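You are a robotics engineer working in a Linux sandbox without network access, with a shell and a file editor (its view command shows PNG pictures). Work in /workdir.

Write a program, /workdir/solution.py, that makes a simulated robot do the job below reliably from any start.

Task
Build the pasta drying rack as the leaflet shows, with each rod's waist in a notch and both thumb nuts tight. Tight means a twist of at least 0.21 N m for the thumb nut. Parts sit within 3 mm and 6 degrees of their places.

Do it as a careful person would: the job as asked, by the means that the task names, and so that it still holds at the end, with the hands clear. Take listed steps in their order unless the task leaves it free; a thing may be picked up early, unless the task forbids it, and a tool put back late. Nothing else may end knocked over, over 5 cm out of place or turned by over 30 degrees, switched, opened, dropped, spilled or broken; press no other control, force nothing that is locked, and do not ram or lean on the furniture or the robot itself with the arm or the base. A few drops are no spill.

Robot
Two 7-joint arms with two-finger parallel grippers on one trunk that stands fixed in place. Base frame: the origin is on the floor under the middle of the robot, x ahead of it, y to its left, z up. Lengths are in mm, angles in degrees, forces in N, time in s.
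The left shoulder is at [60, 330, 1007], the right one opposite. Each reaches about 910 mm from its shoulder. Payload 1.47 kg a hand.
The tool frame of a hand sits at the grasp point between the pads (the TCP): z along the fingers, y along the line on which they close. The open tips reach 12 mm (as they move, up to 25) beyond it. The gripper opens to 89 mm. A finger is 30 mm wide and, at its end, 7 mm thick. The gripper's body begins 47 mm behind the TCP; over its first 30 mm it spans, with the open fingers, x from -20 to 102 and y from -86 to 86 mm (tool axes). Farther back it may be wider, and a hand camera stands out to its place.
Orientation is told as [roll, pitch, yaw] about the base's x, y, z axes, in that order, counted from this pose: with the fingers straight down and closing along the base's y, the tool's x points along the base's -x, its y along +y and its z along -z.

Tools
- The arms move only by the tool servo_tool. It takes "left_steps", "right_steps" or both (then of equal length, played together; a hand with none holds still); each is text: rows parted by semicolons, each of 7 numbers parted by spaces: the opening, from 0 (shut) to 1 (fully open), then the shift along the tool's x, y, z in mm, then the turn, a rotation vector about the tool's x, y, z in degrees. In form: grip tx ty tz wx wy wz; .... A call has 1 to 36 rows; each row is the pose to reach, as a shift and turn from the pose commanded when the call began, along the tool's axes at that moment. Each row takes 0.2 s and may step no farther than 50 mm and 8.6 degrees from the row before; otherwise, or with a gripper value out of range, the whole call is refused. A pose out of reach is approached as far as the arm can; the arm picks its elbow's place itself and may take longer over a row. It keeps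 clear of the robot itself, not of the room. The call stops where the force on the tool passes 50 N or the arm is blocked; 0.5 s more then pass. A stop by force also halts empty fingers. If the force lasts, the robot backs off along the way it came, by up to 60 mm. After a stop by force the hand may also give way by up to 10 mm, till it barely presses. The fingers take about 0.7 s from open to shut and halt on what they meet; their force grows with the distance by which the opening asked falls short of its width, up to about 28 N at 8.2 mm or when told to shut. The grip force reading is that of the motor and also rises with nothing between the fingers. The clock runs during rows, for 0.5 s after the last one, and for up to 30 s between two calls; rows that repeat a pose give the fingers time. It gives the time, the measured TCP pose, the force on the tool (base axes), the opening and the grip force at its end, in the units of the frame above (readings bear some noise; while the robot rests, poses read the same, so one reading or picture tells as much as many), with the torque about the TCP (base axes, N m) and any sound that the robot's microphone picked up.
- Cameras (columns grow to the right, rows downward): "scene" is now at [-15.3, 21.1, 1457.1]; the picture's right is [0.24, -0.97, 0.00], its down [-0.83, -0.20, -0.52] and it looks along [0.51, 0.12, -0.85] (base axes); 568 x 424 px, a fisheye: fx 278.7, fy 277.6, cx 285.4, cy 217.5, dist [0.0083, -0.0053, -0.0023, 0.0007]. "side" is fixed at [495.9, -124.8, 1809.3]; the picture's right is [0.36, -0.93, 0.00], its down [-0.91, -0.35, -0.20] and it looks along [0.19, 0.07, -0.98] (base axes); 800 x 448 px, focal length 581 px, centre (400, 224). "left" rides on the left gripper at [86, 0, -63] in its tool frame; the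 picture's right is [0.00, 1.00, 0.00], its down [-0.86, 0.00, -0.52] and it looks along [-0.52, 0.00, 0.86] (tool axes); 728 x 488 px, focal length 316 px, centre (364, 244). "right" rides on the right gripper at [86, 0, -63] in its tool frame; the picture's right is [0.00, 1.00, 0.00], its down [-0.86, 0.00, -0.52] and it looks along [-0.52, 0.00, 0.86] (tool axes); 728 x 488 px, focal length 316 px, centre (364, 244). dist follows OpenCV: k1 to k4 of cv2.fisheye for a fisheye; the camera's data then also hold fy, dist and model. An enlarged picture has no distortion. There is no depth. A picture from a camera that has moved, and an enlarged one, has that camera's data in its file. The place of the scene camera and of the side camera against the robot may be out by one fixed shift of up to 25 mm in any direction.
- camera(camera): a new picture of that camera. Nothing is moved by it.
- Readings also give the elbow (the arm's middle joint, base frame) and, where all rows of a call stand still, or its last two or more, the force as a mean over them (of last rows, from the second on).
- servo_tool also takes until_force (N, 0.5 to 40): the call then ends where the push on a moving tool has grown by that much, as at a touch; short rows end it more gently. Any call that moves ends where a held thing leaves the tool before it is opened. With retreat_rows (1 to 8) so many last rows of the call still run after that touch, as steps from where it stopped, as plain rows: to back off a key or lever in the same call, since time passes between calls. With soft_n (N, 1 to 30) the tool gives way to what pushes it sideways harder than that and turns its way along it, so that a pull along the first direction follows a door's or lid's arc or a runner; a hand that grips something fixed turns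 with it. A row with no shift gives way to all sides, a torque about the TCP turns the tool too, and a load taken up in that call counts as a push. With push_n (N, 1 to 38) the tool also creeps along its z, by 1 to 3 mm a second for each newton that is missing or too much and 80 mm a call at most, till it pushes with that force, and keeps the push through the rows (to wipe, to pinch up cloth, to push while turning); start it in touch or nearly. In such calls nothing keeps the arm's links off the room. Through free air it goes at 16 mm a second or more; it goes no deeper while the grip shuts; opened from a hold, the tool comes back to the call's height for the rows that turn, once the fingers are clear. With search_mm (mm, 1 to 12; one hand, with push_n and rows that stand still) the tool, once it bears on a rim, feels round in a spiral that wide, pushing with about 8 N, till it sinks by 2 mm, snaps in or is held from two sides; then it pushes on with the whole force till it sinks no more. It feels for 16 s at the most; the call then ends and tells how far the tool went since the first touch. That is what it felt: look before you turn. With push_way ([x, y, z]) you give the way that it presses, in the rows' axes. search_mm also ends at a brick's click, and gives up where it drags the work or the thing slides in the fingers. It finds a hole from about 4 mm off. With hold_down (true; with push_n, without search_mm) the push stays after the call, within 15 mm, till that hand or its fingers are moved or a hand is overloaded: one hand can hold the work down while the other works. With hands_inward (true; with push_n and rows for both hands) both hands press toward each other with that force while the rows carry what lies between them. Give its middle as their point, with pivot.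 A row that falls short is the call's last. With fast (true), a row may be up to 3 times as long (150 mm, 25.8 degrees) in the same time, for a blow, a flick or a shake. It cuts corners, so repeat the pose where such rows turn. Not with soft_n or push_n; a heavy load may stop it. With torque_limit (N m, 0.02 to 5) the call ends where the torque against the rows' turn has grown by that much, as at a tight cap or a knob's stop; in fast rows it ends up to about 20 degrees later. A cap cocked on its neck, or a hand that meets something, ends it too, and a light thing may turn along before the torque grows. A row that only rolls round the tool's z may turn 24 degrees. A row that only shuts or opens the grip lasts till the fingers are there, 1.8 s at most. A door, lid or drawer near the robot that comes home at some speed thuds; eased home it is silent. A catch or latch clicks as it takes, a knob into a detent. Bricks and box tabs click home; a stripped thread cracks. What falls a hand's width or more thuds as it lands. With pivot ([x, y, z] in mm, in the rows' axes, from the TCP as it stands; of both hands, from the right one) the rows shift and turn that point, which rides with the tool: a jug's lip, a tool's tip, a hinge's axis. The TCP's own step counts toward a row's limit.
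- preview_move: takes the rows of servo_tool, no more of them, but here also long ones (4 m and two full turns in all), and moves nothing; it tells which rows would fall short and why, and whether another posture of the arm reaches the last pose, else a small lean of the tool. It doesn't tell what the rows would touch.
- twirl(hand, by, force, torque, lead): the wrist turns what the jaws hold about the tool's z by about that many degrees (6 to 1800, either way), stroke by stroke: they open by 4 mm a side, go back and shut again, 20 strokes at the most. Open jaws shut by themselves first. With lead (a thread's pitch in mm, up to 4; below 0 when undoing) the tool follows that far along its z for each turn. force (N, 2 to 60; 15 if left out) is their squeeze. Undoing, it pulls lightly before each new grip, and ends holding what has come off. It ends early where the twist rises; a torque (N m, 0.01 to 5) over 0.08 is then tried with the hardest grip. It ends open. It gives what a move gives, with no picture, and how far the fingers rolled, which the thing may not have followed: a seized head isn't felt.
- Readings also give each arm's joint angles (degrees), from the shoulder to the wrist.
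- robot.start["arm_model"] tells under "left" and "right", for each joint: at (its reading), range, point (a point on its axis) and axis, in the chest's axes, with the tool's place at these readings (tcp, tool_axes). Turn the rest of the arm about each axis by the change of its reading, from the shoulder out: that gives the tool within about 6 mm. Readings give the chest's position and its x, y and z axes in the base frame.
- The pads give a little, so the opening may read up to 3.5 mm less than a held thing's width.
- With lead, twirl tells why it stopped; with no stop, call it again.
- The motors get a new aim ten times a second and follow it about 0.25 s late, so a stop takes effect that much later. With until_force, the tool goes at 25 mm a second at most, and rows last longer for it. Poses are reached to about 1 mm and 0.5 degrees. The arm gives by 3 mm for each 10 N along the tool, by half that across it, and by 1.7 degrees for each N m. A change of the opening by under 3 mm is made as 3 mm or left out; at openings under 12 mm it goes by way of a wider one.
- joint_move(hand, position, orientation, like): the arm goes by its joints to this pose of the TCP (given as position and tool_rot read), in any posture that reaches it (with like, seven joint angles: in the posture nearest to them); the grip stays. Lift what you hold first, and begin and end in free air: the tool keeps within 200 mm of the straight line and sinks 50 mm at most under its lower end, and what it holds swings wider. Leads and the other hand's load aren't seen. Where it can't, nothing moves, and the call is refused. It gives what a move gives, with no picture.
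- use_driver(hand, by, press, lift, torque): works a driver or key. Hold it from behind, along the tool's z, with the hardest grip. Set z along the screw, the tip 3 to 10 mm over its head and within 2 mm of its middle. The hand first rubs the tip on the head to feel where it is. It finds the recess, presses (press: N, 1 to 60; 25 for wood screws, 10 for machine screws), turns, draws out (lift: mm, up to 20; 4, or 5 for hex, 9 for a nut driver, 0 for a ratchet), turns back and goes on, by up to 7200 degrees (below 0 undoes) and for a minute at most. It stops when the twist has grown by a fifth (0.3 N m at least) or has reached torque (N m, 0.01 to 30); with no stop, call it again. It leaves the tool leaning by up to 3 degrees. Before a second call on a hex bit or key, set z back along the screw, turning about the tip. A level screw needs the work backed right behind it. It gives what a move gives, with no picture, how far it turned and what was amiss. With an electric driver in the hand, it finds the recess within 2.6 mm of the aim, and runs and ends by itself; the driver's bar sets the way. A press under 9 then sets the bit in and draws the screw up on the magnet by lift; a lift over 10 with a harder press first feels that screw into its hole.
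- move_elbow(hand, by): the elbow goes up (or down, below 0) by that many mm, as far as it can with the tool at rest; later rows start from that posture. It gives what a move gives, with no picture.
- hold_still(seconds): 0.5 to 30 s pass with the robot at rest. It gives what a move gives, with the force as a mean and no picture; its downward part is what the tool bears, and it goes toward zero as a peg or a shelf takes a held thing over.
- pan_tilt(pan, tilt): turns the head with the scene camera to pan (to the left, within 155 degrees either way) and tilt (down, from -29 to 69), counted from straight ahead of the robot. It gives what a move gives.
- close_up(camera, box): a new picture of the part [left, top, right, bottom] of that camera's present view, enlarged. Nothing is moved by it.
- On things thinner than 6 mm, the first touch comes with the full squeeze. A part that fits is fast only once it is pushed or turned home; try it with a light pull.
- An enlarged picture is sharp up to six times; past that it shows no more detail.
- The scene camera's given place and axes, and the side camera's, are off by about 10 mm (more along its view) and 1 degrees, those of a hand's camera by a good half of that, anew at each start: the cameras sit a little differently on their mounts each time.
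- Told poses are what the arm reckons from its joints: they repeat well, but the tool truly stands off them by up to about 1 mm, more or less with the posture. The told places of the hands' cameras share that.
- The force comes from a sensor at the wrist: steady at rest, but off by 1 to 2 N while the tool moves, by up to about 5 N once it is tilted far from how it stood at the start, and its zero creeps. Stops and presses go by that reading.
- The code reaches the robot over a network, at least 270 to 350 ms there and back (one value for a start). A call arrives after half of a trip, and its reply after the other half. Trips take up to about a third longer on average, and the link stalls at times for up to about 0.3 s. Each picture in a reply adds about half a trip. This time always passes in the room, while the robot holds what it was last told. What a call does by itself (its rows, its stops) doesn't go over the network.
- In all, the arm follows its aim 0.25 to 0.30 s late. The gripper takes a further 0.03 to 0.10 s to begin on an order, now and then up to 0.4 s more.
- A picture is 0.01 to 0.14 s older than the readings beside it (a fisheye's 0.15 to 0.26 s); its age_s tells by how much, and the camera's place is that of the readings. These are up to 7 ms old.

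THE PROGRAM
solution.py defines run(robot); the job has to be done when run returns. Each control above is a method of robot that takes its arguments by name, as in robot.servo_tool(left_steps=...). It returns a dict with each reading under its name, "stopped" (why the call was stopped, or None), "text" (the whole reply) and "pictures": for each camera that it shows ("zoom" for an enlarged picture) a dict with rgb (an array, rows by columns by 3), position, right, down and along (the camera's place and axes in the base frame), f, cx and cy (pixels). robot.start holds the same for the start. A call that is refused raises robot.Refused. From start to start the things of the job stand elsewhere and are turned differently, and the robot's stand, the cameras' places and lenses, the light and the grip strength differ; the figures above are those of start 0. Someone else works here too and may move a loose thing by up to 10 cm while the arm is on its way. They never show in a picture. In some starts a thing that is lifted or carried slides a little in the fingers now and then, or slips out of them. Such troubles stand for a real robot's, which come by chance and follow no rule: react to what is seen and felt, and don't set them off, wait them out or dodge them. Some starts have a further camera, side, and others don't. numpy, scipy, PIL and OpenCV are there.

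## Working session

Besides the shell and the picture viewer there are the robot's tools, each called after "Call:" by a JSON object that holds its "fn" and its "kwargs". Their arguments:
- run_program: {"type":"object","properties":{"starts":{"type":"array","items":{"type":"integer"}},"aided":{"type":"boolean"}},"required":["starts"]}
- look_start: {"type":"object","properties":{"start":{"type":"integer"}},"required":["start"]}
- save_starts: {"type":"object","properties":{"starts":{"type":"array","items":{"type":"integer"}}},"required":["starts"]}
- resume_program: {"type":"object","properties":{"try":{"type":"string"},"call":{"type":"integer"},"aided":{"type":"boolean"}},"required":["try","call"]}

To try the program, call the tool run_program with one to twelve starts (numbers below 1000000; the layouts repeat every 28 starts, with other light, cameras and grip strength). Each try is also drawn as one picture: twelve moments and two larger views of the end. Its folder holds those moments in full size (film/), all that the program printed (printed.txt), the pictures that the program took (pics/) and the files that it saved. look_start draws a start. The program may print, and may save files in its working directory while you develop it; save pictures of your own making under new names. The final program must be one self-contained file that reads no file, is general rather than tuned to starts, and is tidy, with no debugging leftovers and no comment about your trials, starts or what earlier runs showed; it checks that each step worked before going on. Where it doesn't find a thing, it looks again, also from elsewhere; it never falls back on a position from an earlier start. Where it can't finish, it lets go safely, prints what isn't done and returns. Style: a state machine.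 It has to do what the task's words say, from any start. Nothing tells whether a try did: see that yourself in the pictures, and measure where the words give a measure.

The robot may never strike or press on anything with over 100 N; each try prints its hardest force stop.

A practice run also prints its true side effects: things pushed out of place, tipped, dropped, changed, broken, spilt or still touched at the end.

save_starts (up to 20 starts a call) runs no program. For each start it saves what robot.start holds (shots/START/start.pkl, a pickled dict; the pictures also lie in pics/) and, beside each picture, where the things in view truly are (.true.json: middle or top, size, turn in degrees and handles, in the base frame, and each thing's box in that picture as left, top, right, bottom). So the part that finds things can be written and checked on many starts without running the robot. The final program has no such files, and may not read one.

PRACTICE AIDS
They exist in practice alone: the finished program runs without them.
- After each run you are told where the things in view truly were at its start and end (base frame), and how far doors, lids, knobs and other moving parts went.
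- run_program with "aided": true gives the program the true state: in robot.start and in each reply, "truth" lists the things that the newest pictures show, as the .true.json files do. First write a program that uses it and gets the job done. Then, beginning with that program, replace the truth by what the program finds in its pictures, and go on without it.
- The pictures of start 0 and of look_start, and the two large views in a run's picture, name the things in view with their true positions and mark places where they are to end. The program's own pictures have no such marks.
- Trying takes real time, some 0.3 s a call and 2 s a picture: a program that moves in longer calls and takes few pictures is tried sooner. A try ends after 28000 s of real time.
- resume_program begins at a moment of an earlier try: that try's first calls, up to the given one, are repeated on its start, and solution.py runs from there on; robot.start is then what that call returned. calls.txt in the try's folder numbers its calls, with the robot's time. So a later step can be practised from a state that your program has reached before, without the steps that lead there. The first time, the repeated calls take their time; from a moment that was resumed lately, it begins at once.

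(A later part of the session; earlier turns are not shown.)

```bash
cd /workdir && cat src/c_vision.py
```

```text
# ================================================================ vision

def sample(image, pixels, smooth=cv2.INTER_LINEAR):
    pixels = pixels.astype(np.float32)
    return cv2.remap(image, pixels[..., 0], pixels[..., 1], smooth, borderMode=cv2.BORDER_REPLICATE)


def table_colour(pictures):
    """The colour that a camera gives the grey table top, which serves as its white."""
    pixels = np.vstack([picture["rgb"][:300:4, ::4].reshape(-1, 3) for picture in pictures]).astype(float)
    level = pixels.mean(1)
    return np.median(pixels[(level > np.percentile(level, 55)) & (np.ptp(pixels, axis=1) < 0.3 * level)], 0)


class View:
    """A picture, the pose that it was taken from, and the material that each pixel shows."""

    def __init__(self, picture, pose, white, in_the_way=Boxes()):
        self.pose, self.in_the_way = pose, in_the_way
        self.focal, self.centre = picture["f"], np.array([picture["cx"], picture["cy"]]) - 0.5
        self.image = cv2.GaussianBlur(picture["rgb"].astype(np.float32), (0, 0), 0.7)
        shade = (self.image / white).astype(np.float32)
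        red, green, blue = np.moveaxis(np.log(shade + 0.04), 2, 0)
        level, warmth = shade.mean(2), red - blue
        hue = (green - blue) / np.maximum(warmth, 1e-3)
        grey = ramp(np.abs(warmth), 0.14, 0.07)
        self.materials = {
            "dark": ramp(warmth, 0.1, 0.22) * ramp(hue, 0.47, 0.37),
            "light": ramp(warmth, 0.15, 0.3) * ramp(hue, 0.35, 0.45) * ramp(hue, 0.72, 0.62),
            "brass": ramp(warmth, 0.12, 0.25) * ramp(hue, 0.44, 0.56),
            "board": ramp(warmth, -0.06, -0.14) * ramp(warmth, -0.7, -0.5),
            "table": grey * ramp(level, 0.3, 0.45),
            "steel": ramp(np.abs(warmth), 0.3, 0.15) * ramp(level, 0.45, 0.7),
            "black": ramp(level, 0.62, 0.48) * ramp(warmth, 0.45, 0.25),
        }

    def local(self, points):
        return (points - place(self.pose)) @ self.pose[:3, :3]

    def project(self, points):
        local = self.local(points)
        return self.centre + self.focal * local[..., :2] / np.maximum(local[..., 2:], 1.0)

    def within(self, points):
        pixels = self.project(points)
        return (self.local(points)[..., 2] > 10) & np.all((pixels > 3) & (pixels < 2 * self.size() - 3), axis=-1)

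    def size(self):
        return np.array(self.image.shape[1::-1]) / 2

    def sees(self, points, others):
        seen = self.within(points)
        seen[seen] = ~(self.in_the_way + others.grown(-0.8)).hide(place(self.pose), points[seen])
        return seen

    def covered(self, boxes):
        """The pixels that some boxes cover."""
        mask = np.zeros(self.image.shape[:2], np.float32)
        for corners in boxes.corners():
            if (self.local(corners)[:, 2] > 5).all():
                cv2.fillConvexPoly(mask, cv2.convexHull(self.project(corners).round().astype(np.int32)), 1.0)
        return mask


class EdgeEvidence:
    """For each sample of a thing's edges that a view can see: the picture's edges near it, and how well they suit."""

    def __init__(self, view, shape, pose, others, reach):
        points = carry(pose, shape.edges[:, :3])
        tangent, face_a, face_b = (shape.edges[:, i:i + 3] @ pose[:3, :3].T for i in (3, 6, 9))
        eye = place(view.pose) - points
        front_a, front_b = dot(eye, face_a) > 0, dot(eye, face_b) > 0
        outline = front_a != front_b
        shown = outline | (front_a & (shape.edges[:, 12] > 0))
        shown[shown] = view.sees(points[shown], others)
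        self.count = int(shown.sum())
        if not self.count:
            return
        self.points, tangent, face_a, face_b, outline, front_a = (
            column[shown] for column in (points, tangent, face_a, face_b, outline, front_a))

        # The normal in the picture points off the thing at an outline, and off the upper face at an inner edge.
        a_first = (face_a[:, 2] >= face_b[:, 2])[:, None]
        inner = across(np.where(a_first, face_b, face_a), np.where(a_first, face_a, face_b))
        outward = np.where(outline[:, None], face_a + face_b, inner)
        self.pixels = view.project(self.points)
        normal = unit(view.project(self.points + 0.1 * tangent) - self.pixels) @ ((0, 1), (-1, 0))
        normal *= np.sign(dot(view.project(self.points + 0.1 * outward) - self.pixels, normal))[:, None]
        local = view.local(self.points)
        slope = np.c_[normal, -dot(normal, local[:, :2]) / local[:, 2]] * view.focal / local[:, 2:]
        self.slopes = slope @ view.pose[:3, :3].T

        self.reach = float(np.clip(reach * view.focal / np.median(local[:, 2]), 2.5, 40))
        steps = np.arange(-self.reach - 3, self.reach + 3.1, 0.5)
        profile = self.pixels[:, None] + steps[:, None] * normal[:, None]
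        colour = sample(view.image, profile, cv2.INTER_CUBIC)
        material = sample(view.materials[shape.material], profile)
        change = length(colour[:, 2:] - colour[:, :-2])
        before, here, after = change[:, 3:-5], change[:, 4:-4], change[:, 5:-3]
        self.offsets = steps[5:-5] + 0.25 * (after - before) / np.maximum(2 * here - before - after, 1e-3)
        brighter = colour[:, 1:-9].sum(2) > colour[:, 9:-1].sum(2)
        sense = np.where(outline[:, None], 1 - 0.6 * material[:, 9:-1], np.where(brighter, 1.0, 0.4))
        peak = (here > before) & (here >= after)
        self.strengths = peak * here ** 2 / (here ** 2 + 10.0 ** 2) * (0.05 + 0.95 * material[:, 1:-9]) * sense

    def slopes_in(self, basis):
        """How many pixels each sample moves for each mm and degree along and about the axes of basis."""
        turning = np.radians(np.cross(self.points - place(basis), self.slopes))
        return np.hstack([self.slopes @ basis[:3, :3], turning @ basis[:3, :3]])

    def pull(self, moved, spread):
        """Where the edges near each sample draw it once it has moved so far, and how surely."""
        weights = self.strengths * np.exp(-0.5 * ((self.offsets - moved[:, None]) / spread) ** 2)
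        total = weights.sum(1)
        return dot(weights, self.offsets) / (total + 1e-9), total / (total + 0.15)


def settle(evidence, slopes, freedom, so_far):
    """The step of the unknowns that best lays the samples on edges, trusting nearer edges more and more."""
    stiffness = np.diag(1 / np.array(freedom, float) ** 2)
    share = min(1.0, 10 * len(freedom) / max(sum(e.count for e in evidence), 1))
    step = np.zeros(len(freedom))
    for narrowed in np.linspace(0, 1, 8):
        matrix, vector = stiffness.copy(), -stiffness @ so_far
        for e, slope in zip(evidence, slopes):
            spread = (e.reach / 2) ** (1 - narrowed) * 0.6 ** narrowed
            aim, sureness = e.pull(slope @ step, spread)
            weighted = slope.T * sureness * share / min(spread, 2.0) ** 2
            matrix += weighted @ slope
            vector += weighted @ aim
        step = np.linalg.solve(matrix, vector)
    return step


def nudge(basis, amounts):
    """The move of so much shift and turn along and about the axes of basis."""
    return basis @ shift(amounts[:3]) @ spin(amounts[3:]) @ inverse(basis)


def fit(views, things, freedom, others=Boxes(), reach=8.0, basis=None):
    """The move that lays the things' edges, all together, on those in the views.

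    freedom tells how far the move may go along and about the axes of basis, reach how far off an edge may be.
    """
    basis = shift(np.mean([place(thing.pose) for thing in things], 0)) if basis is None else basis
    total = np.zeros(6)
    for radius in (reach, reach / 3, 0, 0):
        move = nudge(basis, total)
        evidence = [EdgeEvidence(view, thing.shape, move @ thing.pose,
                                 others + boxes_of(t for t in things if t is not thing).at(move), radius)
                    for view in views for thing in things]
        evidence = [e for e in evidence if e.count]
        total += settle(evidence, [e.slopes_in(basis) for e in evidence], freedom, total)
    return nudge(basis, total)


def likeness(views, thing, others=Boxes()):
    """How well the views show the thing at its pose, from 0 to 1, by its edges and its material."""
    support, cover = [], []
    core = carry(thing.pose, thing.shape.core)
    for view in views:
        evidence = EdgeEvidence(view, thing.shape, thing.pose, others, 0)
        if evidence.count:
            support += list(evidence.pull(np.zeros(evidence.count), 0.9)[1])
        seen = core[view.sees(core, others)]
        if len(seen):
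            cover += list(sample(view.materials[thing.shape.material], view.project(seen)[None])[0])
    if len(support) < 12:
        return 0.0
    return float(np.mean(support) / 0.85 * (ramp(np.mean(cover), 0.1, 0.6) if cover else 1))


def camera_mount(pictures, white):
    """Where a camera truly sits on its hand, from the outline of the open fingers: what is dark in every picture."""
    view = View(dict(pictures[0], rgb=np.max([picture["rgb"] for picture in pictures], 0)), CAMERA_MOUNT, white)
    black = cv2.GaussianBlur(view.materials["black"], (0, 0), 3)
    points, out = OPEN_FINGERS.edges[::2, :3], unit(OPEN_FINGERS.edges[::2, 6:9] + OPEN_FINGERS.edges[::2, 9:12])
    offsets = np.array(list(product(np.arange(-18, 18.1, 1.5), repeat=3)))[:, None]
    inside, outside = (sample(black, view.project(points + way * out + offsets)).mean(1) for way in (-1.5, 1.5))
    fingers = Thing(OPEN_FINGERS, shift(offsets[np.argmax(inside - outside), 0]))
    for reach in (3.0, 1.0):
        fingers.pose = fit([view], [fingers], (10, 10, 10, 1, 1, 1), reach=reach, basis=CAMERA_MOUNT) @ fingers.pose
    evidence = EdgeEvidence(view, OPEN_FINGERS, fingers.pose, Boxes(), 0)
    if evidence.pull(np.zeros(evidence.count), 0.9)[1].mean() < 0.5:
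        raise Setback("a camera does not show its fingers clearly")
    return inverse(fingers.pose) @ CAMERA_MOUNT


class Chart:
    """The table as seen from straight above, put together from several views."""

    CELL = 2.0
    POINTS = np.stack(np.meshgrid(np.arange(420, 1000, CELL), np.arange(-1000, 650, CELL), [0.0], indexing="ij"),
                      -1)[:, :, 0]

    def __init__(self, views):
        self.views = views

    def layer(self, material, height, known=Boxes()):
        """How much each cell at that height looks like the material, and whether any view shows the cell."""
        points = self.POINTS + height * Z
        total, weight = np.zeros(points.shape[:2], np.float32), np.zeros(points.shape[:2], np.float32)
        for view in self.views:
            pixels = view.project(points)
            hidden = view.covered(view.in_the_way + known)
            hidden[-60:] = 1
            shown = view.within(points) * (1 - sample(hidden, pixels)) * unit(place(view.pose) - points)[..., 2] ** 4
            total += shown * sample(view.materials[material], pixels)
            weight += shown
        return total / np.maximum(weight, 1e-6), weight > 1e-3

    def candidates(self, shape, height, known, region, count):
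        """The level poses, best first, at which the shape's material fills its outline and ends there."""
        value, shown = self.layer(shape.material, height, known)
        value = np.where(shown, value, 0.3).astype(np.float32)
        span = int((np.hypot(*shape.half[:2]) + 12) / self.CELL)
        grid = np.stack(np.meshgrid(*[np.arange(-span, span + 1) * self.CELL] * 2, indexing="ij"), -1)
        best, best_yaw = np.full(value.shape, -1, np.float32), np.zeros(value.shape)
        for yaw in [0] if shape is NUT else np.arange(-90, 90, 3.0 if shape.half[1] < 50 else 5.0):
            along, aside = np.moveaxis(np.abs(grid @ turn(Z, yaw)[:2, :2]) - shape.half[:2], 2, 0)
            beyond = length(grid) - 13 if shape is NUT else np.maximum(along, aside)
            inside, around = ramp(beyond, 1, -1), ramp(beyond, 2, 4) * ramp(beyond, 11, 9)
            score = cv2.filter2D(value, -1, (inside / inside.sum() - 0.8 * around / around.sum()).astype(np.float32))
            best_yaw[score > best] = yaw
            best = np.maximum(best, score)
        peaks = np.argwhere((best == cv2.dilate(best, np.ones((9, 9)))) & (best > 0.3) & region)
        poses = []
        for i, j in sorted(peaks, key=lambda cell: -best[tuple(cell)]):
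            pose = shift(self.POINTS[i, j] + height * Z) @ turn(Z, best_yaw[i, j])
            if not any((np.abs(place(inverse(other) @ pose)[:2]) < shape.half[:2] + 2).all() for other in poses):
                poses.append(pose)
        return poses[:count]


def levelled(pose, limit):
    """The pose with its axes set truly level and upright, if they are that near to it; else None."""
    nearest = np.argmax(np.abs(pose[2, :3]))
    up = axis(pose, nearest) * np.sign(pose[2, nearest])
    tilt = angle_between(up, Z)
    if tilt > limit:
        return None
    return nudge(shift(place(pose)), np.r_[0, 0, 0, unit(np.cross(up, Z)) * tilt]) @ pose


def tidied(shape, pose):
    """The same pose of a round thing, turned about its own axis so that its y axis is level."""
    if shape is ROD:
        return frame(axis(pose, 0), Z if abs(pose[2, 0]) < 0.99 else X, place(pose))
    if shape is NUT:
        up = axis(pose, 2)
        return frame(across(Z if abs(up[2]) < 0.999 else X, up), up, place(pose))
    return pose


def locate(views, thing, others, reach=10.0):
    """Fits a thing at rest to the views, level if it nearly is, and tells how well it shows."""
    tilt = 15 if thing.shape is NUT else 4
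    pose = fit(views, [thing], (reach, reach, reach, tilt, tilt, tilt), others, reach) @ thing.pose
    thing.pose = tidied(thing.shape, pose)
    level = levelled(thing.pose, 8.0 if thing.shape is NUT else 1.5)
    if level is not None:
        thing.pose = level
        thing.pose = tidied(thing.shape, fit(views, [thing], (2, 2, 2, .001, .001, 2), others, 1.5) @ level)
    return likeness(views, thing, others)


def stud_contrast(views, pose):
    """How much the line on which a post at this pose has its stud stands out from both its sides."""
    points = carry(pose, np.array([[(x, y, 0) for y in (-6, -1.5, 0, 1.5, 6)] for x in range(110, 140, 3)]))
    contrasts = [0.0]
    for view in views:
        if view.sees(points.reshape(-1, 3), Boxes()).all():
            colours = sample(view.image, view.project(points))
            from_sides = np.minimum(length(colours - colours[:, :1]), length(colours - colours[:, -1:]))
            contrasts.append(np.median(from_sides.max(1)))
    return sum(contrasts) / len(contrasts)


def locate_nut(views, nut, others):
    """Fits a nut in each way that it may lie, keeps the best and tells how well that shows."""
    nut.pose = shift(place(nut.pose))
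    middle = fit(views, [nut], (10, 10, 6, .001, .001, .001), others, 10) @ nut.pose
    ways = [SAME, turn(Y, 180)] + [turn(Z, yaw) @ turn(Y, tilt) for tilt in (35, 90, 145) for yaw in range(0, 360, 60)]
    trials = [Thing(NUT, middle @ way) for way in ways]
    scores = [locate(views, trial, others, 6.0) for trial in trials]
    nut.pose = trials[np.argmax(scores)].pose
    return max(scores)
```

```bash
cd /workdir && cat src/d_world.py
```

```text
# ================================================================ what is known of the table and the rack

SURE = 0.5      # the likeness from which a thing counts as seen
BERTH, BERTH_SLACK = 602.0, 10.0    # how far ahead the base may stand for an upright hand to reach the studs
ORDER = (POST, BEAM, ROD, RAIL, NUT)
FURNITURE = Boxes.spanning(((470, 1300), (-1100, 800), (0, TABLE_TOP)),        # the table
                           ((935, 1300), (-1100, 800), (TABLE_TOP, 1000)),     # the leaflet at its back
                           ((-200, 150), (-450, 450), (0, 950)),               # the robot's trunk
                           ((-120, 80), (-110, 110), (950, 1560)))             # its head


class Slot:
    """A place in the rack. Its side, or notch, counts along the base toward the robot's left."""

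    def __init__(self, shape, offset=0.0):
        self.shape, self.offset, self.thing, self.tight = shape, offset, None, False

    def __str__(self):
        if self.shape is ROD:
            return f"rod {int(np.argmin(np.abs(NOTCHES - self.offset))) + 1}"
        return {-1: "right ", 0: "", 1: "left "}[np.sign(self.offset)] + self.shape.name

    def done(self):
        return self.thing is not None and (self.tight or self.shape is not NUT)


class World:
    def __init__(self):
        self.base, self.boards, self.loose = None, [], []
        self.slots = ([Slot(POST, STUD_OFFSET), Slot(POST, -STUD_OFFSET), Slot(BEAM)]
                      + [Slot(ROD, offset) for offset in NOTCHES]
                      + [Slot(RAIL), Slot(NUT, -STUD_OFFSET), Slot(NUT, STUD_OFFSET)])
        self.outline = self.room = None

    def built(self, *shapes):
        return [slot.thing for slot in self.slots if slot.thing and (not shapes or slot.shape in shapes)]

    def rack(self):
        return [self.base] + self.built() if self.base else []

    def things(self):
        return self.rack() + self.boards + self.loose

    def others(self, *but):
        return boxes_of(thing for thing in self.things() if thing not in but)

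    def obstacles(self, *but):
        return FURNITURE + self.others(*but)

    def open_slots(self):
        """The slots of the leaflet's step that is due."""
        left = [slot for slot in self.slots if not slot.done()]
        return [slot for slot in left if slot.shape is left[0].shape]

    def missing(self, shape):
        """How many parts of a shape are neither in the rack nor known to lie somewhere."""
        wanted = sum(slot.shape is shape for slot in self.slots)
        return wanted - sum(thing.shape is shape for thing in self.things())

    def stud_tip(self, offset):
        post = next(slot.thing for slot in self.slots if slot.shape is POST and slot.offset == offset)
        return carry(post.pose, STUD_TIP * X)

    def seat(self, slot):
        """Where a slot's part belongs, going by the parts that bear it."""
        if slot.shape is POST:
            return self.base.pose @ frame(Z, X, (slot.offset, 0, BASE.half[2] - MORTISE_DEPTH + POST.half[0]))
        if slot.shape is ROD:
            return self.built(BEAM)[0].pose @ frame(Y, Z, (slot.offset, 0, 5))
        left, right = self.stud_tip(STUD_OFFSET), self.stud_tip(-STUD_OFFSET)
        middle = (left + right) / 2 if slot.shape is not NUT else self.stud_tip(slot.offset)
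        below_tips = {BEAM: 30.0, RAIL: 14.0, NUT: -2.0}[slot.shape]
        return frame((left - right) * (1, 1, 0), Z, middle - below_tips * Z)

    def sits(self, slot, pose, seat=None):
        """Whether a part at this pose is in its seat."""
        seat, own = self.seat(slot) if seat is None else seat, 2 if slot.shape is NUT else 0
        slant = abs(wrap(angle_between(axis(pose, own), axis(seat, own)), 360 if slot.shape in (POST, NUT) else 180))
        return length(place(pose) - place(seat)) < 2.8 and slant < 4

    def put_in(self, slot, thing):
        self.loose.remove(thing)
        slot.thing = thing

    def bearers(self, slot):
        """The parts that show where a slot is."""
        return {POST: [self.base], BEAM: self.built(POST), NUT: self.built(RAIL)}.get(slot.shape, self.built(BEAM))

    def marks(self, slot):
        """The spots to look at for a slot: its mortise, its notch or its studs, each as a few points round it."""
        if slot.shape is POST:
            middles = [carry(self.base.pose, np.array([slot.offset, 0, BASE.half[2]]))]
        elif slot.shape is ROD:
            middles = [place(self.seat(slot)) + 5 * Z]
        else:
            offsets = [slot.offset] if slot.shape is NUT else [-STUD_OFFSET, STUD_OFFSET]
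            middles = [self.stud_tip(offset) - (40 if slot.shape is BEAM else 8) * Z for offset in offsets]
        square = np.array(list(product((-12, 0, 12), (-12, 0, 12), [1])))
        return [middle + square @ self.base.pose[:3, :3].T for middle in middles]

    def is_berthed(self):
        return self.base.pose[0, 3] < BERTH + BERTH_SLACK

    def ground(self, points):
        """The height of the table or the board under each point."""
        boxes = boxes_of(self.boards)
        local = np.einsum("nji,nmj->nmi", boxes.poses[:, :3, :3], points - place(boxes.poses)[:, None])
        under = (np.abs(local[..., :2]) < boxes.halves[:, None, :2]).all(2)
        return np.max(under * (place(boxes.poses) + boxes.halves)[:, 2:], 0, initial=TABLE_TOP)

    def rack_zone(self):
        """The room that the base needs to come to its berth, and the hands need round it."""
        x, y, _ = place(self.base.pose)
        zone = Boxes.spanning(((-145, 145), (-80, 80), (-14, 200))).at(self.base.pose)
        if not self.is_berthed():
            zone += Boxes.spanning(((BERTH - 90, x + 90), (y - 160, y + 160), (TABLE_TOP, TABLE_TOP + 60)))
        return zone

    def move_rack(self, move):
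        for thing in self.rack():
            thing.pose = move @ thing.pose

    def place_rack(self, views, bearers, reach):
        """Takes the rack's pose from views of some of its parts. What stands on the base may also sway a little."""
        self.move_rack(fit(views, self.rack(), (reach, reach, 1.5, .01, .01, reach / 4), reach=reach))
        top = self.built(BEAM, ROD, RAIL, NUT)
        if top:
            sway = fit(views, top, (2, 2, 1, .1, .1, 1), self.others(*top), 3)
            for thing in self.built():
                thing.pose = sway @ thing.pose
        for post in self.built(POST):
            if not top:
                foot = shift(carry(post.pose, -POST.half[0] * X))
                post.pose = fit(views, [post], (.4, .4, 1, .7, .7, 2), self.others(post), 3, foot) @ post.pose
            end = Thing(STUD_END, post.pose @ shift(STUD_TIP * X))
            post.pose = fit(views, [end], (.6, .6, .2, .001, .001, .001), self.others(post), 1.5) @ post.pose
        if min(likeness(views, thing, self.others(thing)) for thing in bearers) < SURE * 0.8:
            raise Setback(f"the {bearers[0].shape.name} is not where it was seen")

    # ---- reading a survey

    def read_table(self, chart):
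        """The outline of the table top."""
        grey, _ = chart.layer("table", TABLE_TOP)
        grey = cv2.morphologyEx((grey > 0.6).astype(np.uint8), cv2.MORPH_OPEN, np.ones((5, 5)))
        count, labels, stats, _ = cv2.connectedComponentsWithStats(grey)
        patches = [label for label in range(1, count) if stats[label, cv2.CC_STAT_AREA] > 4000]
        if not patches:
            raise Setback("the table is not in view")
        self.outline = np.zeros_like(grey)
        cv2.fillConvexPoly(self.outline, cv2.convexHull(cv2.findNonZero(np.isin(labels, patches).astype(np.uint8))), 1)

    def read_room(self, chart):
        """How far each spot of the table is from its edge and from things that are no part of the job."""
        grey, shown = chart.layer("table", TABLE_TOP, self.others().grown(8))
        foreign = cv2.morphologyEx(((grey < 0.3) & shown).astype(np.uint8), cv2.MORPH_OPEN, np.ones((11, 11)))
        free = np.pad((self.outline > foreign).astype(np.uint8), 1)
        self.room = cv2.distanceTransform(free, cv2.DIST_L2, 5)[1:-1, 1:-1] * Chart.CELL

    def room_at(self, points):
        cells = (points[..., :2] - Chart.POINTS[0, 0, :2]) / Chart.CELL
        return sample(self.room, cells.reshape(1, -1, 2)[..., ::-1]).reshape(points.shape[:-1])

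    def find(self, chart, shape, count, heights):
        """Up to so many things of a shape that the chart shows and that are not yet known."""
        region = cv2.dilate(self.outline, np.ones((15, 15))) > 0
        found = []
        for height in heights:
            if len(found) == count:
                break
            known, trials = self.others() + boxes_of(found), []
            in_the_way = self.others(self.base, *self.boards) + boxes_of(found)
            for pose in chart.candidates(shape, height, in_the_way, region, count + 3):
                if shape is POST:
                    pose = max((pose, pose @ turn(Z, 180)), key=lambda p: stud_contrast(chart.views, p))
                ways = turn(X, [0, 90, 180, 270]) if shape is BEAM else [SAME]
                for way in ways:
                    thing = Thing(shape, pose @ way)
                    trials.append(((locate_nut if shape is NUT else locate)(chart.views, thing, known), thing))
            for score, thing in sorted(trials, key=lambda trial: -trial[0]):
                apart = thing.boxes().gap(FURNITURE + self.others(*self.boards) + boxes_of(found)) > -5
                if score > SURE and apart and len(found) < count:
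                    found.append(thing)
        return found

    def read_rack(self, chart):
        """Finds the base, and keeps of the rack what is still in its place on it."""
        views, before = chart.views, self.base
        if before:
            self.move_rack(fit(views, self.rack(), (10, 10, .5, .01, .01, 3), reach=10))
        if not before or likeness(views, before, self.others(before)) < SURE:
            self.base = None
            found = self.find(chart, BASE, 1, [TABLE_TOP + 2 * BASE.half[2] - 4])
            self.base = before
            if not found:
                return False
            pose = found[0].pose @ turn(Z, 0 if found[0].pose[1, 0] > 0 else 180)
            self.base = before or Thing(BASE, pose)
            self.move_rack(pose @ inverse(self.base.pose))
        for slot in reversed(self.slots):
            borne = self.built(*ORDER[ORDER.index(slot.shape) + 1:]) if slot.shape in (POST, BEAM) else ()
            if slot.thing and not borne and not slot.tight and not self.holds(slot, views):
                slot.thing = None
        return True

    def holds(self, slot, views):
        """Whether the views show a slot's part in its seat. Its pose is taken from them if so."""
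        trial = Thing(slot.shape, slot.thing.pose)
        others = self.others(slot.thing)
        trial.pose = tidied(trial.shape, fit(views, [trial], (3, 3, 3, 2, 2, 2), others, 4) @ trial.pose)
        if likeness(views, trial, others) < SURE * 0.7 or not self.sits(slot, trial.pose):
            return False
        slot.thing.pose = trial.pose
        return True

    def read(self, views):
        """Takes stock of the rack, the boards and all loose parts. Tells whether it has found them all."""
        chart, former = Chart(views), self.boards
        if self.outline is None:
            self.read_table(chart)
        self.boards, self.loose = [], []
        if not self.read_rack(chart):
            self.boards = former
            return False
        heights = [TABLE_TOP + above for above in (32, 12)] + [place(t.pose)[2] + 18 for t in self.built(BEAM)]
        for shape in (BEAM, RAIL, POST, ROD):
            self.loose += self.find(chart, shape, self.missing(shape), heights)
        self.read_boards(chart, former)
        self.loose += self.find(chart, NUT, self.missing(NUT), [TABLE_TOP + 18] + heights)
        self.read_room(chart)
        return not any(map(self.missing, ORDER))

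    def read_boards(self, chart, former):
        boards = self.find(chart, FRAME_BOARD, 2, [TABLE_TOP + 8])
        marks = [t for t in former if t.shape is ROD_BOARD] or [t for t in self.loose if t.shape is ROD]
        for board in boards:
            board.pose = frame(axis(board.pose, 0) * (1, 1, 0), Z, place(board.pose) * (1, 1, 0) + (TABLE_TOP + 6) * Z)
            if marks and np.median([length(place(mark.pose) - place(board.pose)) for mark in marks]) < 200:
                board.shape = ROD_BOARD
        self.boards = boards + [old for old in former if all(old.shape is not new.shape for new in boards)]
```

```bash
cd /workdir && cat src/e_arm.py
```

```text
# ================================================================ the arms

UPPER_ARM, FOREARM, FOREARM_KINK, WRIST_LENGTH, WRIST_OFFSET = 297.7, 351.1, 12.7, 246.8, 76.0
POINTING_DOWN = np.diag([1.0, -1.0, -1.0, 1.0])     # with the camera toward +x
TOLD_ZERO = np.diag([-1.0, 1.0, -1.0, 1.0])         # the pose from which the robot counts roll, pitch and yaw
TRAVEL_GAPS = (32.0, 14.0)     # the room that a path leaves: the first if it can


def aimed(position, heading=0.0, lean=0.0, toward=None):
    """A tool pose with the camera on the side of a heading, leaning out of the vertical toward a bearing."""
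    toward = heading if toward is None else toward
    return shift(position) @ turn(axis(turn(Z, toward), 1), -lean) @ turn(Z, heading) @ POINTING_DOWN


def backed(pose, distance):
    return pose @ shift(np.multiply.outer(distance, -Z))


def raised(pose, height):
    return shift(np.multiply.outer(height, Z)) @ pose


def links(starts, ends, half):
    along = unit(ends - starts)
    side = unit(np.cross(along, Z + 0.01 * X))
    poses = shift((starts + ends) / 2)
    poses[:, :3, :3] = np.stack([along, side, np.cross(along, side)], 2)
    return Boxes(poses, np.outer(length(ends - starts) / 2, X) + half)


class Posture:
    """How an arm with its elbow up stands for each of some tool poses."""

    def __init__(self, shoulder, poses):
        tool = axis(poses, 2)
        self.wrist = self.flange = place(poses) - WRIST_LENGTH * tool
        for _ in range(4):
            self.stretch = length(self.wrist - shoulder)
            out = unit(self.wrist - shoulder)
            ahead = np.minimum((UPPER_ARM ** 2 - FOREARM ** 2 + self.stretch ** 2) / (2 * self.stretch), UPPER_ARM)
            rise = np.sqrt(np.maximum(UPPER_ARM ** 2 - ahead ** 2, 0))
            self.elbow = shoulder + ahead[:, None] * out + rise[:, None] * across(Z, out)
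            line = unit(self.wrist - self.elbow)
            back = np.cross(line, unit(np.cross(Z, out)))
            self.forearm = unit(line - np.tan(np.radians(FOREARM_KINK)) * back)
            side = across(self.forearm, tool)
            self.wrist = self.flange - WRIST_OFFSET * side
        self.twist = angle_between(across(tool, self.forearm), -back)
        self.bend = angle_between(tool, self.forearm)
        self.roll = -np.degrees(np.arctan2(dot(side, axis(poses, 1)), dot(side, axis(poses, 0))))

    def strain(self, limit):
        """How near each pose is to what the arm cannot do: nothing for an easy one, infinite beyond it."""
        shares = np.array([(self.stretch - 590) / 52, (400 - self.stretch) / 130, (30 - self.bend) / 22,
                           (self.twist - 70) / 55, (np.abs(self.roll) - 90) / 65])
        return np.where(shares.max(0) > limit, np.inf, np.sum(np.maximum(shares, 0) ** 2, 0))

    def boxes(self):
        return [links(self.wrist, self.flange, 50), links(self.wrist - 340 * self.forearm, self.wrist, (0, 45, 45))]


class Link:
    """The robot, and its latest readings."""

    def __init__(self, robot):
        self.robot, self.readings = robot, robot.start

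    def call(self, control, **arguments):
        try:
            reply = getattr(self.robot, control)(**arguments)
        except self.robot.Refused as refusal:
            raise Setback(f"the robot refused {control}: {refusal}") from refusal
        if "left_position" in reply:
            self.readings = reply
        return reply


class Arm:
    def __init__(self, link, world, side):
        self.link, self.world, self.side = link, world, side
        self.sign = 1 if side == "left" else -1
        self.shoulder = np.array(link.readings["chest position"]) + (60, 330 * self.sign, 0)
        self.mirror = np.resize((-self.sign, 1), 7)     # makes both arms count their joints alike
        self.other = None
        self.mount, self.white = CAMERA_MOUNT, None
        self.opening = FULL_OPENING     # as asked of the gripper
        self.held = self.hold = None    # the thing in the fingers, and its pose in the tool frame
        self.held_width = 0.0

    def reading(self, name):
        return self.link.readings[f"{self.side}_{name}"]

    def pose(self):
        pose = shift(self.reading("position"))
        pose[:3, :3] = Rotation.from_euler("xyz", self.reading("tool_rot"), degrees=True).as_matrix()
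        return pose @ TOLD_ZERO

    def joints(self):
        return self.mirror * self.reading("joint angles")

    # ---- reach and room

    def strain(self, poses, limit=1.0):
        return Posture(self.shoulder, np.reshape(poses, (-1, 4, 4))).strain(limit).reshape(np.shape(poses)[:-2])

    def pieces(self, poses, opening):
        """The boxes of the arm at these poses, each with a margin for how roughly it is known."""
        hand = finger_boxes(opening) + (body_boxes(opening) + CAMERA_BOX).grown(3)
        return [hand.at(poses)] + [boxes.grown(8) for boxes in Posture(self.shoulder, poses).boxes()]

    def clearance(self, poses, obstacles, opening=None, load=None):
        """The gap that the arm, with a load given as boxes in the tool frame, leaves at each pose."""
        poses = np.reshape(poses, (-1, 4, 4))
        pieces = self.pieces(poses, self.reading("gripper_width") if opening is None else opening)
        pieces += [load.at(poses)] if load else []
        return np.min([piece.gaps(obstacles).reshape(len(poses), -1).min(1) for piece in pieces], 0)

    def load(self):
        return self.held.shape.boxes.at(self.hold) if self.held else None

    def surroundings(self):
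        other = self.other.pieces(self.other.pose()[None], FULL_OPENING)
        return sum(other, self.world.obstacles(self.held))

    # ---- paths

    def key(self, pose, roll=None):
        """A pose as position, tilt and heading, such that a straight line between two keys never overwinds
        the wrist."""
        tool = axis(pose, 2)
        tilt = unit(np.cross(-Z, tool)) * angle_between(-Z, tool)
        heading = bearing(axis(spin(-tilt) @ pose, 0))
        roll = Posture(self.shoulder, pose[None]).roll[0] if roll is None else roll
        return np.r_[place(pose), tilt[:2], wrap(heading + roll) - roll]

    @staticmethod
    def sweep(keys, step, angle):
        """The poses along straight lines between keys."""
        line = [keys[:1]]
        for start, end in zip(keys[:-1], keys[1:]):
            change = end - start
            count = max(length(change[:3]) / step, (length(change[3:5]) + abs(change[5])) / angle, 1e-9)
            line.append(np.linspace(start, end, int(np.ceil(count)) + 1)[1:])
        line = np.vstack(line)
        return shift(line[:, :3]) @ spin(line[:, 3:] * (1, 1, 0)) @ turn(Z, line[:, 5]) @ POINTING_DOWN

    def detours(self, start, goal):
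        """Ways from one key to another, the shortest first: straight, over things, and round their near side."""
        ways = [[start, goal]]
        for height, nearest, drawn_in in product((0, 860, 930, 1000, 1060, 1120), (2000, 520, 400, 330), (0, 1)):
            first, second = start.copy(), goal.copy()
            for via in (first, second):
                via[0], via[2] = min(via[0], nearest), max(via[2], height)
            ways += [[start, first, second, goal], [start, first, goal], [start, second, goal]] * (1 - drawn_in)
            if drawn_in and nearest < 2000:
                above = [np.r_[end[:2], via[2], end[3:]] for end, via in ((start, first), (goal, second))]
                ways += [[start, above[0], first, second, goal], [start, first, second, above[1], goal]]
        dice = np.random.default_rng(0)
        for _ in range(150):
            vias = np.linspace(start, goal, 4)[1:3] + dice.normal(size=(2, 6)) * (110, 110, 110, 20, 20, 20)
            ways.append([start, *(vias + (-60, 0, 70, 0, 0, 0)), goal])
        return sorted(map(np.array, ways), key=lambda keys: length(np.diff(keys, axis=0)).sum() + 30 * len(keys))

    def routes(self, goal):
        """Paths from here to a pose on which the arm and its load keep clear of everything known."""
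        here, obstacles = self.pose(), self.surroundings()
        ends = self.clearance([here, goal], obstacles, load=self.load())
        for gap, keys in product(TRAVEL_GAPS, self.detours(self.key(here, self.joints()[6]), self.key(goal))):
            poses = self.sweep(keys, 20, 4)
            posture = Posture(self.shoulder, poses)
            gone = np.arange(len(poses))
            awkward = (posture.stretch > 644) | (posture.stretch < 260) | (posture.bend < 6) | (posture.twist > 135)
            needed = np.minimum(gap, np.minimum(ends[0] - 1 + gap / 8 * gone, ends[1] - 1 + gap / 8 * gone[::-1]))
            if not awkward[3:].any() and (self.clearance(poses, obstacles, load=self.load()) >= needed).all():
                yield self.sweep(keys, 40, 7)[1:]

    # ---- moving

    def rows(self, poses):
        steps = inverse(self.pose()) @ poses
        return "; ".join(" ".join(f"{value:.3f}" for value in (self.opening / FULL_OPENING, *move, *turning))
                         for move, turning in zip(place(steps), rotation_vector(steps)))

    def play(self, poses, **options):
        """Plays poses as rows in one call. Raises a setback if the load is lost or the arm runs into something."""
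        reply = self.link.call("servo_tool", **{f"{self.side}_steps": self.rows(np.array(poses))}, **options)
        if self.held:
            self.held.pose = self.pose() @ self.hold
            if self.reading("gripper_width") < self.held_width - 4 or "held thing" in (reply["stopped"] or ""):
                lost, self.held = self.held, None
                raise Setback(f"the {lost.shape.name} slipped out of the fingers")
        if reply["stopped"] and not options:
            raise Setback(f"the {self.side} arm was stopped: {reply['stopped']}")
        return reply

    def follow(self, poses):
        """Plays a path of any length, and lets the arm come to rest at its end."""
        poses = np.concatenate([poses, poses[-1:]])
        while len(poses):
            turned = length(rotation_vector(inverse(self.pose()) @ poses[:36]))
            count = max(1, int(np.sum(np.maximum.accumulate(turned) < 100)))
            self.play(poses[:count])
            poses = poses[count:]
            if len(poses) and not self.is_at(poses[0], 48, 8.4):
                raise Setback(f"the {self.side} arm fell short of its path")

    def is_at(self, pose, distance, angle):
        error = inverse(self.pose()) @ pose
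        return length(place(error)) < distance and length(rotation_vector(error)) < angle

    def line(self, goal, step):
        """The poses on the straight way from here to a pose nearby."""
        here = self.pose()
        change = inverse(here) @ goal
        count = int(np.ceil(max(length(place(change)) / step, length(rotation_vector(change)) / 6, 1)))
        shares = np.arange(1, count + 1)[:, None] / count
        return here @ shift(shares * place(change)) @ spin(shares * rotation_vector(change))

    def go(self, goal, step=25):
        self.follow(self.line(goal, step))

    def go_exactly(self, goal):
        for _ in range(3):
            if self.is_at(goal, 0.3, 0.2):
                return
            self.go(goal)
        if not self.is_at(goal, 1.0, 0.6):
            raise Setback(f"the {self.side} arm does not reach its aim")

    def feel(self, goal, force, step=4):
        """Goes straight to a pose, unless the tool touches something first. Tells how far short it ended."""
        self.play(self.line(goal, max(step, length(place(goal) - place(self.pose())) / 35)), until_force=force)
        return float(length(place(goal) - place(self.pose())))

    def height_over(self, pose):
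        return float(self.pose()[2, 3] - pose[2, 3])

    def search(self, force):
        """Bears down, and feels round for the hole that the load has missed."""
        self.play([self.pose()] * 5, push_n=force, push_way=(-Z @ self.pose()[:3, :3]).tolist(), search_mm=4)

    def withdraw(self):
        """Backs away along the fingers, as far as is easy."""
        poses = backed(self.pose(), np.array([70.0, 50.0, 38.0]))
        easy = np.isfinite(self.strain(poses)) & (self.clearance(poses, self.surroundings()) > 4)
        self.go(poses[easy][0] if easy.any() else backed(self.pose(), 28), 12)

    def back_off(self):
        """Gets clear of whatever the hand or its load is near."""
        if self.clearance(self.pose(), self.surroundings(), load=self.load())[0] > 25:
            return
        if self.held:
            self.go(raised(self.pose(), 45), 8)
        else:
            self.set_opening(max(self.opening, self.reading("gripper_width") + 6))
            self.withdraw()

    def let_go(self):
        """Lowers what the hand holds onto the roomiest spot near it, and opens the fingers there."""
        if not self.held:
            return
        spots = np.array(list(product((600, 660), self.sign * np.arange(100, 650, 50), [0])))
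        poses = shift(spots + (TABLE_TOP + 260) * Z - place(self.pose())) @ self.pose()
        room = np.minimum(self.clearance(raised(poses, -120), self.surroundings(), load=self.load()), 30)
        with suppress(Setback):
            self.travel(poses[np.argmax(room + self.world.room_at(spots) / 4 - self.strain(poses))])
        self.feel(raised(self.pose(), TABLE_TOP - self.pose()[2, 3]), 4)
        self.set_opening(self.held_width + 20)
        self.withdraw()

    def reaches(self, poses):
        sparse = np.concatenate([poses[:-1:len(poses) // 34 + 1], poses[-1:]])
        reply = self.link.call("preview_move", **{f"{self.side}_steps": self.rows(sparse)})
        return "every row is in reach" in reply["text"]

    def travel(self, goal):
        self.other.park()
        if not self.is_at(goal, 1, 0.5):
            self.go_round(goal)

    def go_round(self, goal, may_unwind=True):
        """Goes to a pose by a free path, by way of a fresh posture if the present one does not lead there."""
        for poses in islice(self.routes(goal), 3):
            if self.reaches(poses):
                self.follow(poses)
                if not self.is_at(goal, 8, 3):
                    raise Setback(f"the {self.side} arm fell short of its aim")
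                return
        if not may_unwind:
            raise Setback(f"the {self.side} arm finds no way")
        self.unwind()
        self.go_round(goal, False)

    def homes(self):
        """Poses to wait in, in front of the table and well to the arm's own side."""
        return [aimed((x, self.sign * y, z), self.sign * 20, 15) for x, y, z in
                ((420, 540, 1060), (400, 460, 1100), (450, 600, 1100))]

    def is_parked(self):
        return any(self.is_at(home, 30, 15) for home in self.homes())

    def is_natural(self):
        joints = self.joints()
        return abs(joints[4]) < 75 and joints[5] > 0 and abs(wrap(joints[0] + joints[2])) < 100

    def park(self):
        if not self.is_parked():
            self.go_round(self.homes()[0])
        if not self.is_natural():
            self.unwind()

    def unwind(self):
        """Takes the natural posture, by the joints. They swing wide, so first the arm leaves the table."""
        if place(self.pose())[0] > 480 and self.world.base:
            aside = self.pose()
            aside[:3, 3] = place(self.homes()[0])
            for goal in (self.homes()[0], aside):
                poses = next(self.routes(goal), None)
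                if poses is not None and self.reaches(poses):
                    self.follow(poses)
                    break
        for home in self.homes():
            angles = Rotation.from_matrix((home @ TOLD_ZERO)[:3, :3]).as_euler("xyz", degrees=True)
            like = self.mirror * (bearing(place(home) - self.shoulder), -10, 0, 135, 0, 25, 0)
            try:
                self.link.call("joint_move", hand=self.side, position=place(home).tolist(),
                               orientation=angles.tolist(), like=like.tolist())
            except Setback:
                continue
            if self.is_parked():
                return
        raise Setback(f"the {self.side} arm cannot take its natural posture")

    # ---- the fingers

    def set_opening(self, opening):
        self.held, self.opening = None, min(opening, FULL_OPENING)
        if abs(self.reading("gripper_width") - self.opening) > 1.5:
            self.play([self.pose()] * 2)

    def close_on(self, thing, width):
        """Shuts the fingers, and checks by their opening that they hold the thing."""
        self.set_opening(0.0)
        self.held_width = self.reading("gripper_width")
        if abs(self.held_width - width) > 3.5:
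            raise Setback(f"the fingers did not close on the {thing.shape.name} as they should")
        self.held, self.hold = thing, inverse(self.pose()) @ thing.pose

    def twirl(self, degrees, torque, lead):
        """Turns what is between the fingers, and ends with them open. Tells whether the torque was reached."""
        reply = self.link.call("twirl", hand=self.side, by=degrees, force=15, torque=torque, lead=lead)
        self.held, self.opening = None, self.reading("gripper_width")
        return "rose to the torque" in (reply["stopped"] or "")

    def check_hold(self, view):
        """Takes from a view how the load sits in the fingers, in which it may have slid or swung."""
        pads = self.pose() @ shift((fingertip(self.held_width) - 6) * Z)
        trials, others = [], self.world.others(self.held)
        for slide, swing in product((0, -10, 10), (0, -8, 8)):
            trial = Thing(self.held.shape, nudge(pads, (slide, 0, 0, 0, swing, 0)) @ self.pose() @ self.hold)
            trial.pose = fit([view], [trial], (5, .4, 2, .3, 4, .3), others, 4, pads) @ trial.pose
            trials.append((likeness([view], trial, others) - 0.03 * bool(slide or swing), trial.pose))
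        score, pose = max(trials, key=lambda trial: trial[0])
        if score < SURE * 0.8:
            raise Setback(f"the {self.held.shape.name} does not show in the fingers as it should")
        self.held.pose, self.hold = pose, inverse(self.pose()) @ pose

    # ---- the camera

    def picture(self):
        self.link.call("hold_still", seconds=0.5)
        return self.link.call("camera", camera=self.side)["pictures"][self.side]

    def view(self, picture, pose, opening):
        return View(picture, pose @ self.mount, self.white, (finger_boxes(opening) + body_boxes(opening)).at(pose))

    def look(self):
        return self.view(self.picture(), self.pose(), self.reading("gripper_width"))

    def scan(self, spots):
        """Views straight down from some spots. The first scan also tells the camera's white and its true mount."""
        shots = []
        for x, y, heading in spots:
            turned = aimed((0, 0, 0), heading, 31)
            poses = shift(np.array([(x, y, z) for z in (1100, 1160, 1220)]) - place(turned @ self.mount)) @ turned
            free = np.isfinite(self.strain(poses)) & (self.clearance(poses, self.surroundings(), FULL_OPENING) > 25)
            if free.any():
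                self.travel(poses[free][0])
                self.set_opening(FULL_OPENING)
                shots.append((self.picture(), self.pose()))
        if self.white is None and shots:
            pictures = [picture for picture, _ in shots]
            self.mount, self.white = camera_mount(pictures, table_colour(pictures)), table_colour(pictures)
        return [self.view(picture, pose, FULL_OPENING) for picture, pose in shots]

    def viewpoints(self, points, distance, count, like=None, ignoring=()):
        """Tool poses from which the camera sees some points, from above and from different sides."""
        like = self.pose() if like is None else like
        middle = points.mean(0)
        outward = bearing(middle - self.shoulder)
        turns = np.array([like] + [aimed((0, 0, 0), outward + heading, lean, outward)
                                   for heading, lean in product((0, -45, 45, -90, 90), (15, 31, 45))])
        turns[:, :3, 3] = 0
        rays = unit(np.array(list(product((0, -0.25, 0.25, -0.5, 0.5), (-0.5, -0.25, 0, 0.15), [1]))))
        ranges = distance * np.array([1, 1.3, 1.7, 2.2])
        turned, ray, far = np.array(list(product(*map(range, (len(turns), len(rays), len(ranges)))))).T
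        cameras = turns[turned] @ self.mount
        sights = np.einsum("nij,nj->ni", cameras[:, :3, :3], rays[ray])
        poses = shift(middle - ranges[far, None] * sights - place(cameras)) @ turns[turned]
        costs = (0.5 * self.strain(poses) + 0.5 * far + (turned > 0) * 0.5 + angle_between(sights, -Z) / 40
                 + length(rotation_vector(inverse(like) @ turns))[turned] / 150)
        obstacles, hiding, chosen = self.surroundings(), self.world.others(self.held, *ignoring).grown(-1), []
        own = finger_boxes(self.reading("gripper_width")) + body_boxes(FULL_OPENING) + (self.load() or Boxes())
        for _ in range(400):
            i = int(np.argmin(costs))
            if len(chosen) == count or not np.isfinite(costs[i]):
                break
            costs[i], camera = np.inf, poses[i] @ self.mount
            local = carry(inverse(camera), points)
            seen = (np.abs(local[:, :2]) < local[:, 2:] * (1.05, 0.68)).all(1)
            seen &= ~(own.at(poses[i]) + hiding).hide(place(camera), points)
            if seen.mean() > 0.7 and self.clearance(poses[i], obstacles, load=self.load())[0] > 20:
                chosen.append(poses[i])
                costs[angle_between(sights, sights[i]) < 24] = np.inf
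        return chosen

    def look_at(self, points, distance, count, like=None, ignoring=()):
        """Views of some points. In each, what the hand holds counts as being in the way."""
        views = []
        for pose in self.viewpoints(points, distance, count, like, ignoring):
            self.travel(pose)
            views.append(self.look())
            if self.held:
                views[-1].in_the_way += self.held.boxes().grown(2)
        if not views:
            raise Setback(f"the {self.side} arm finds no place to look from")
        return views
```

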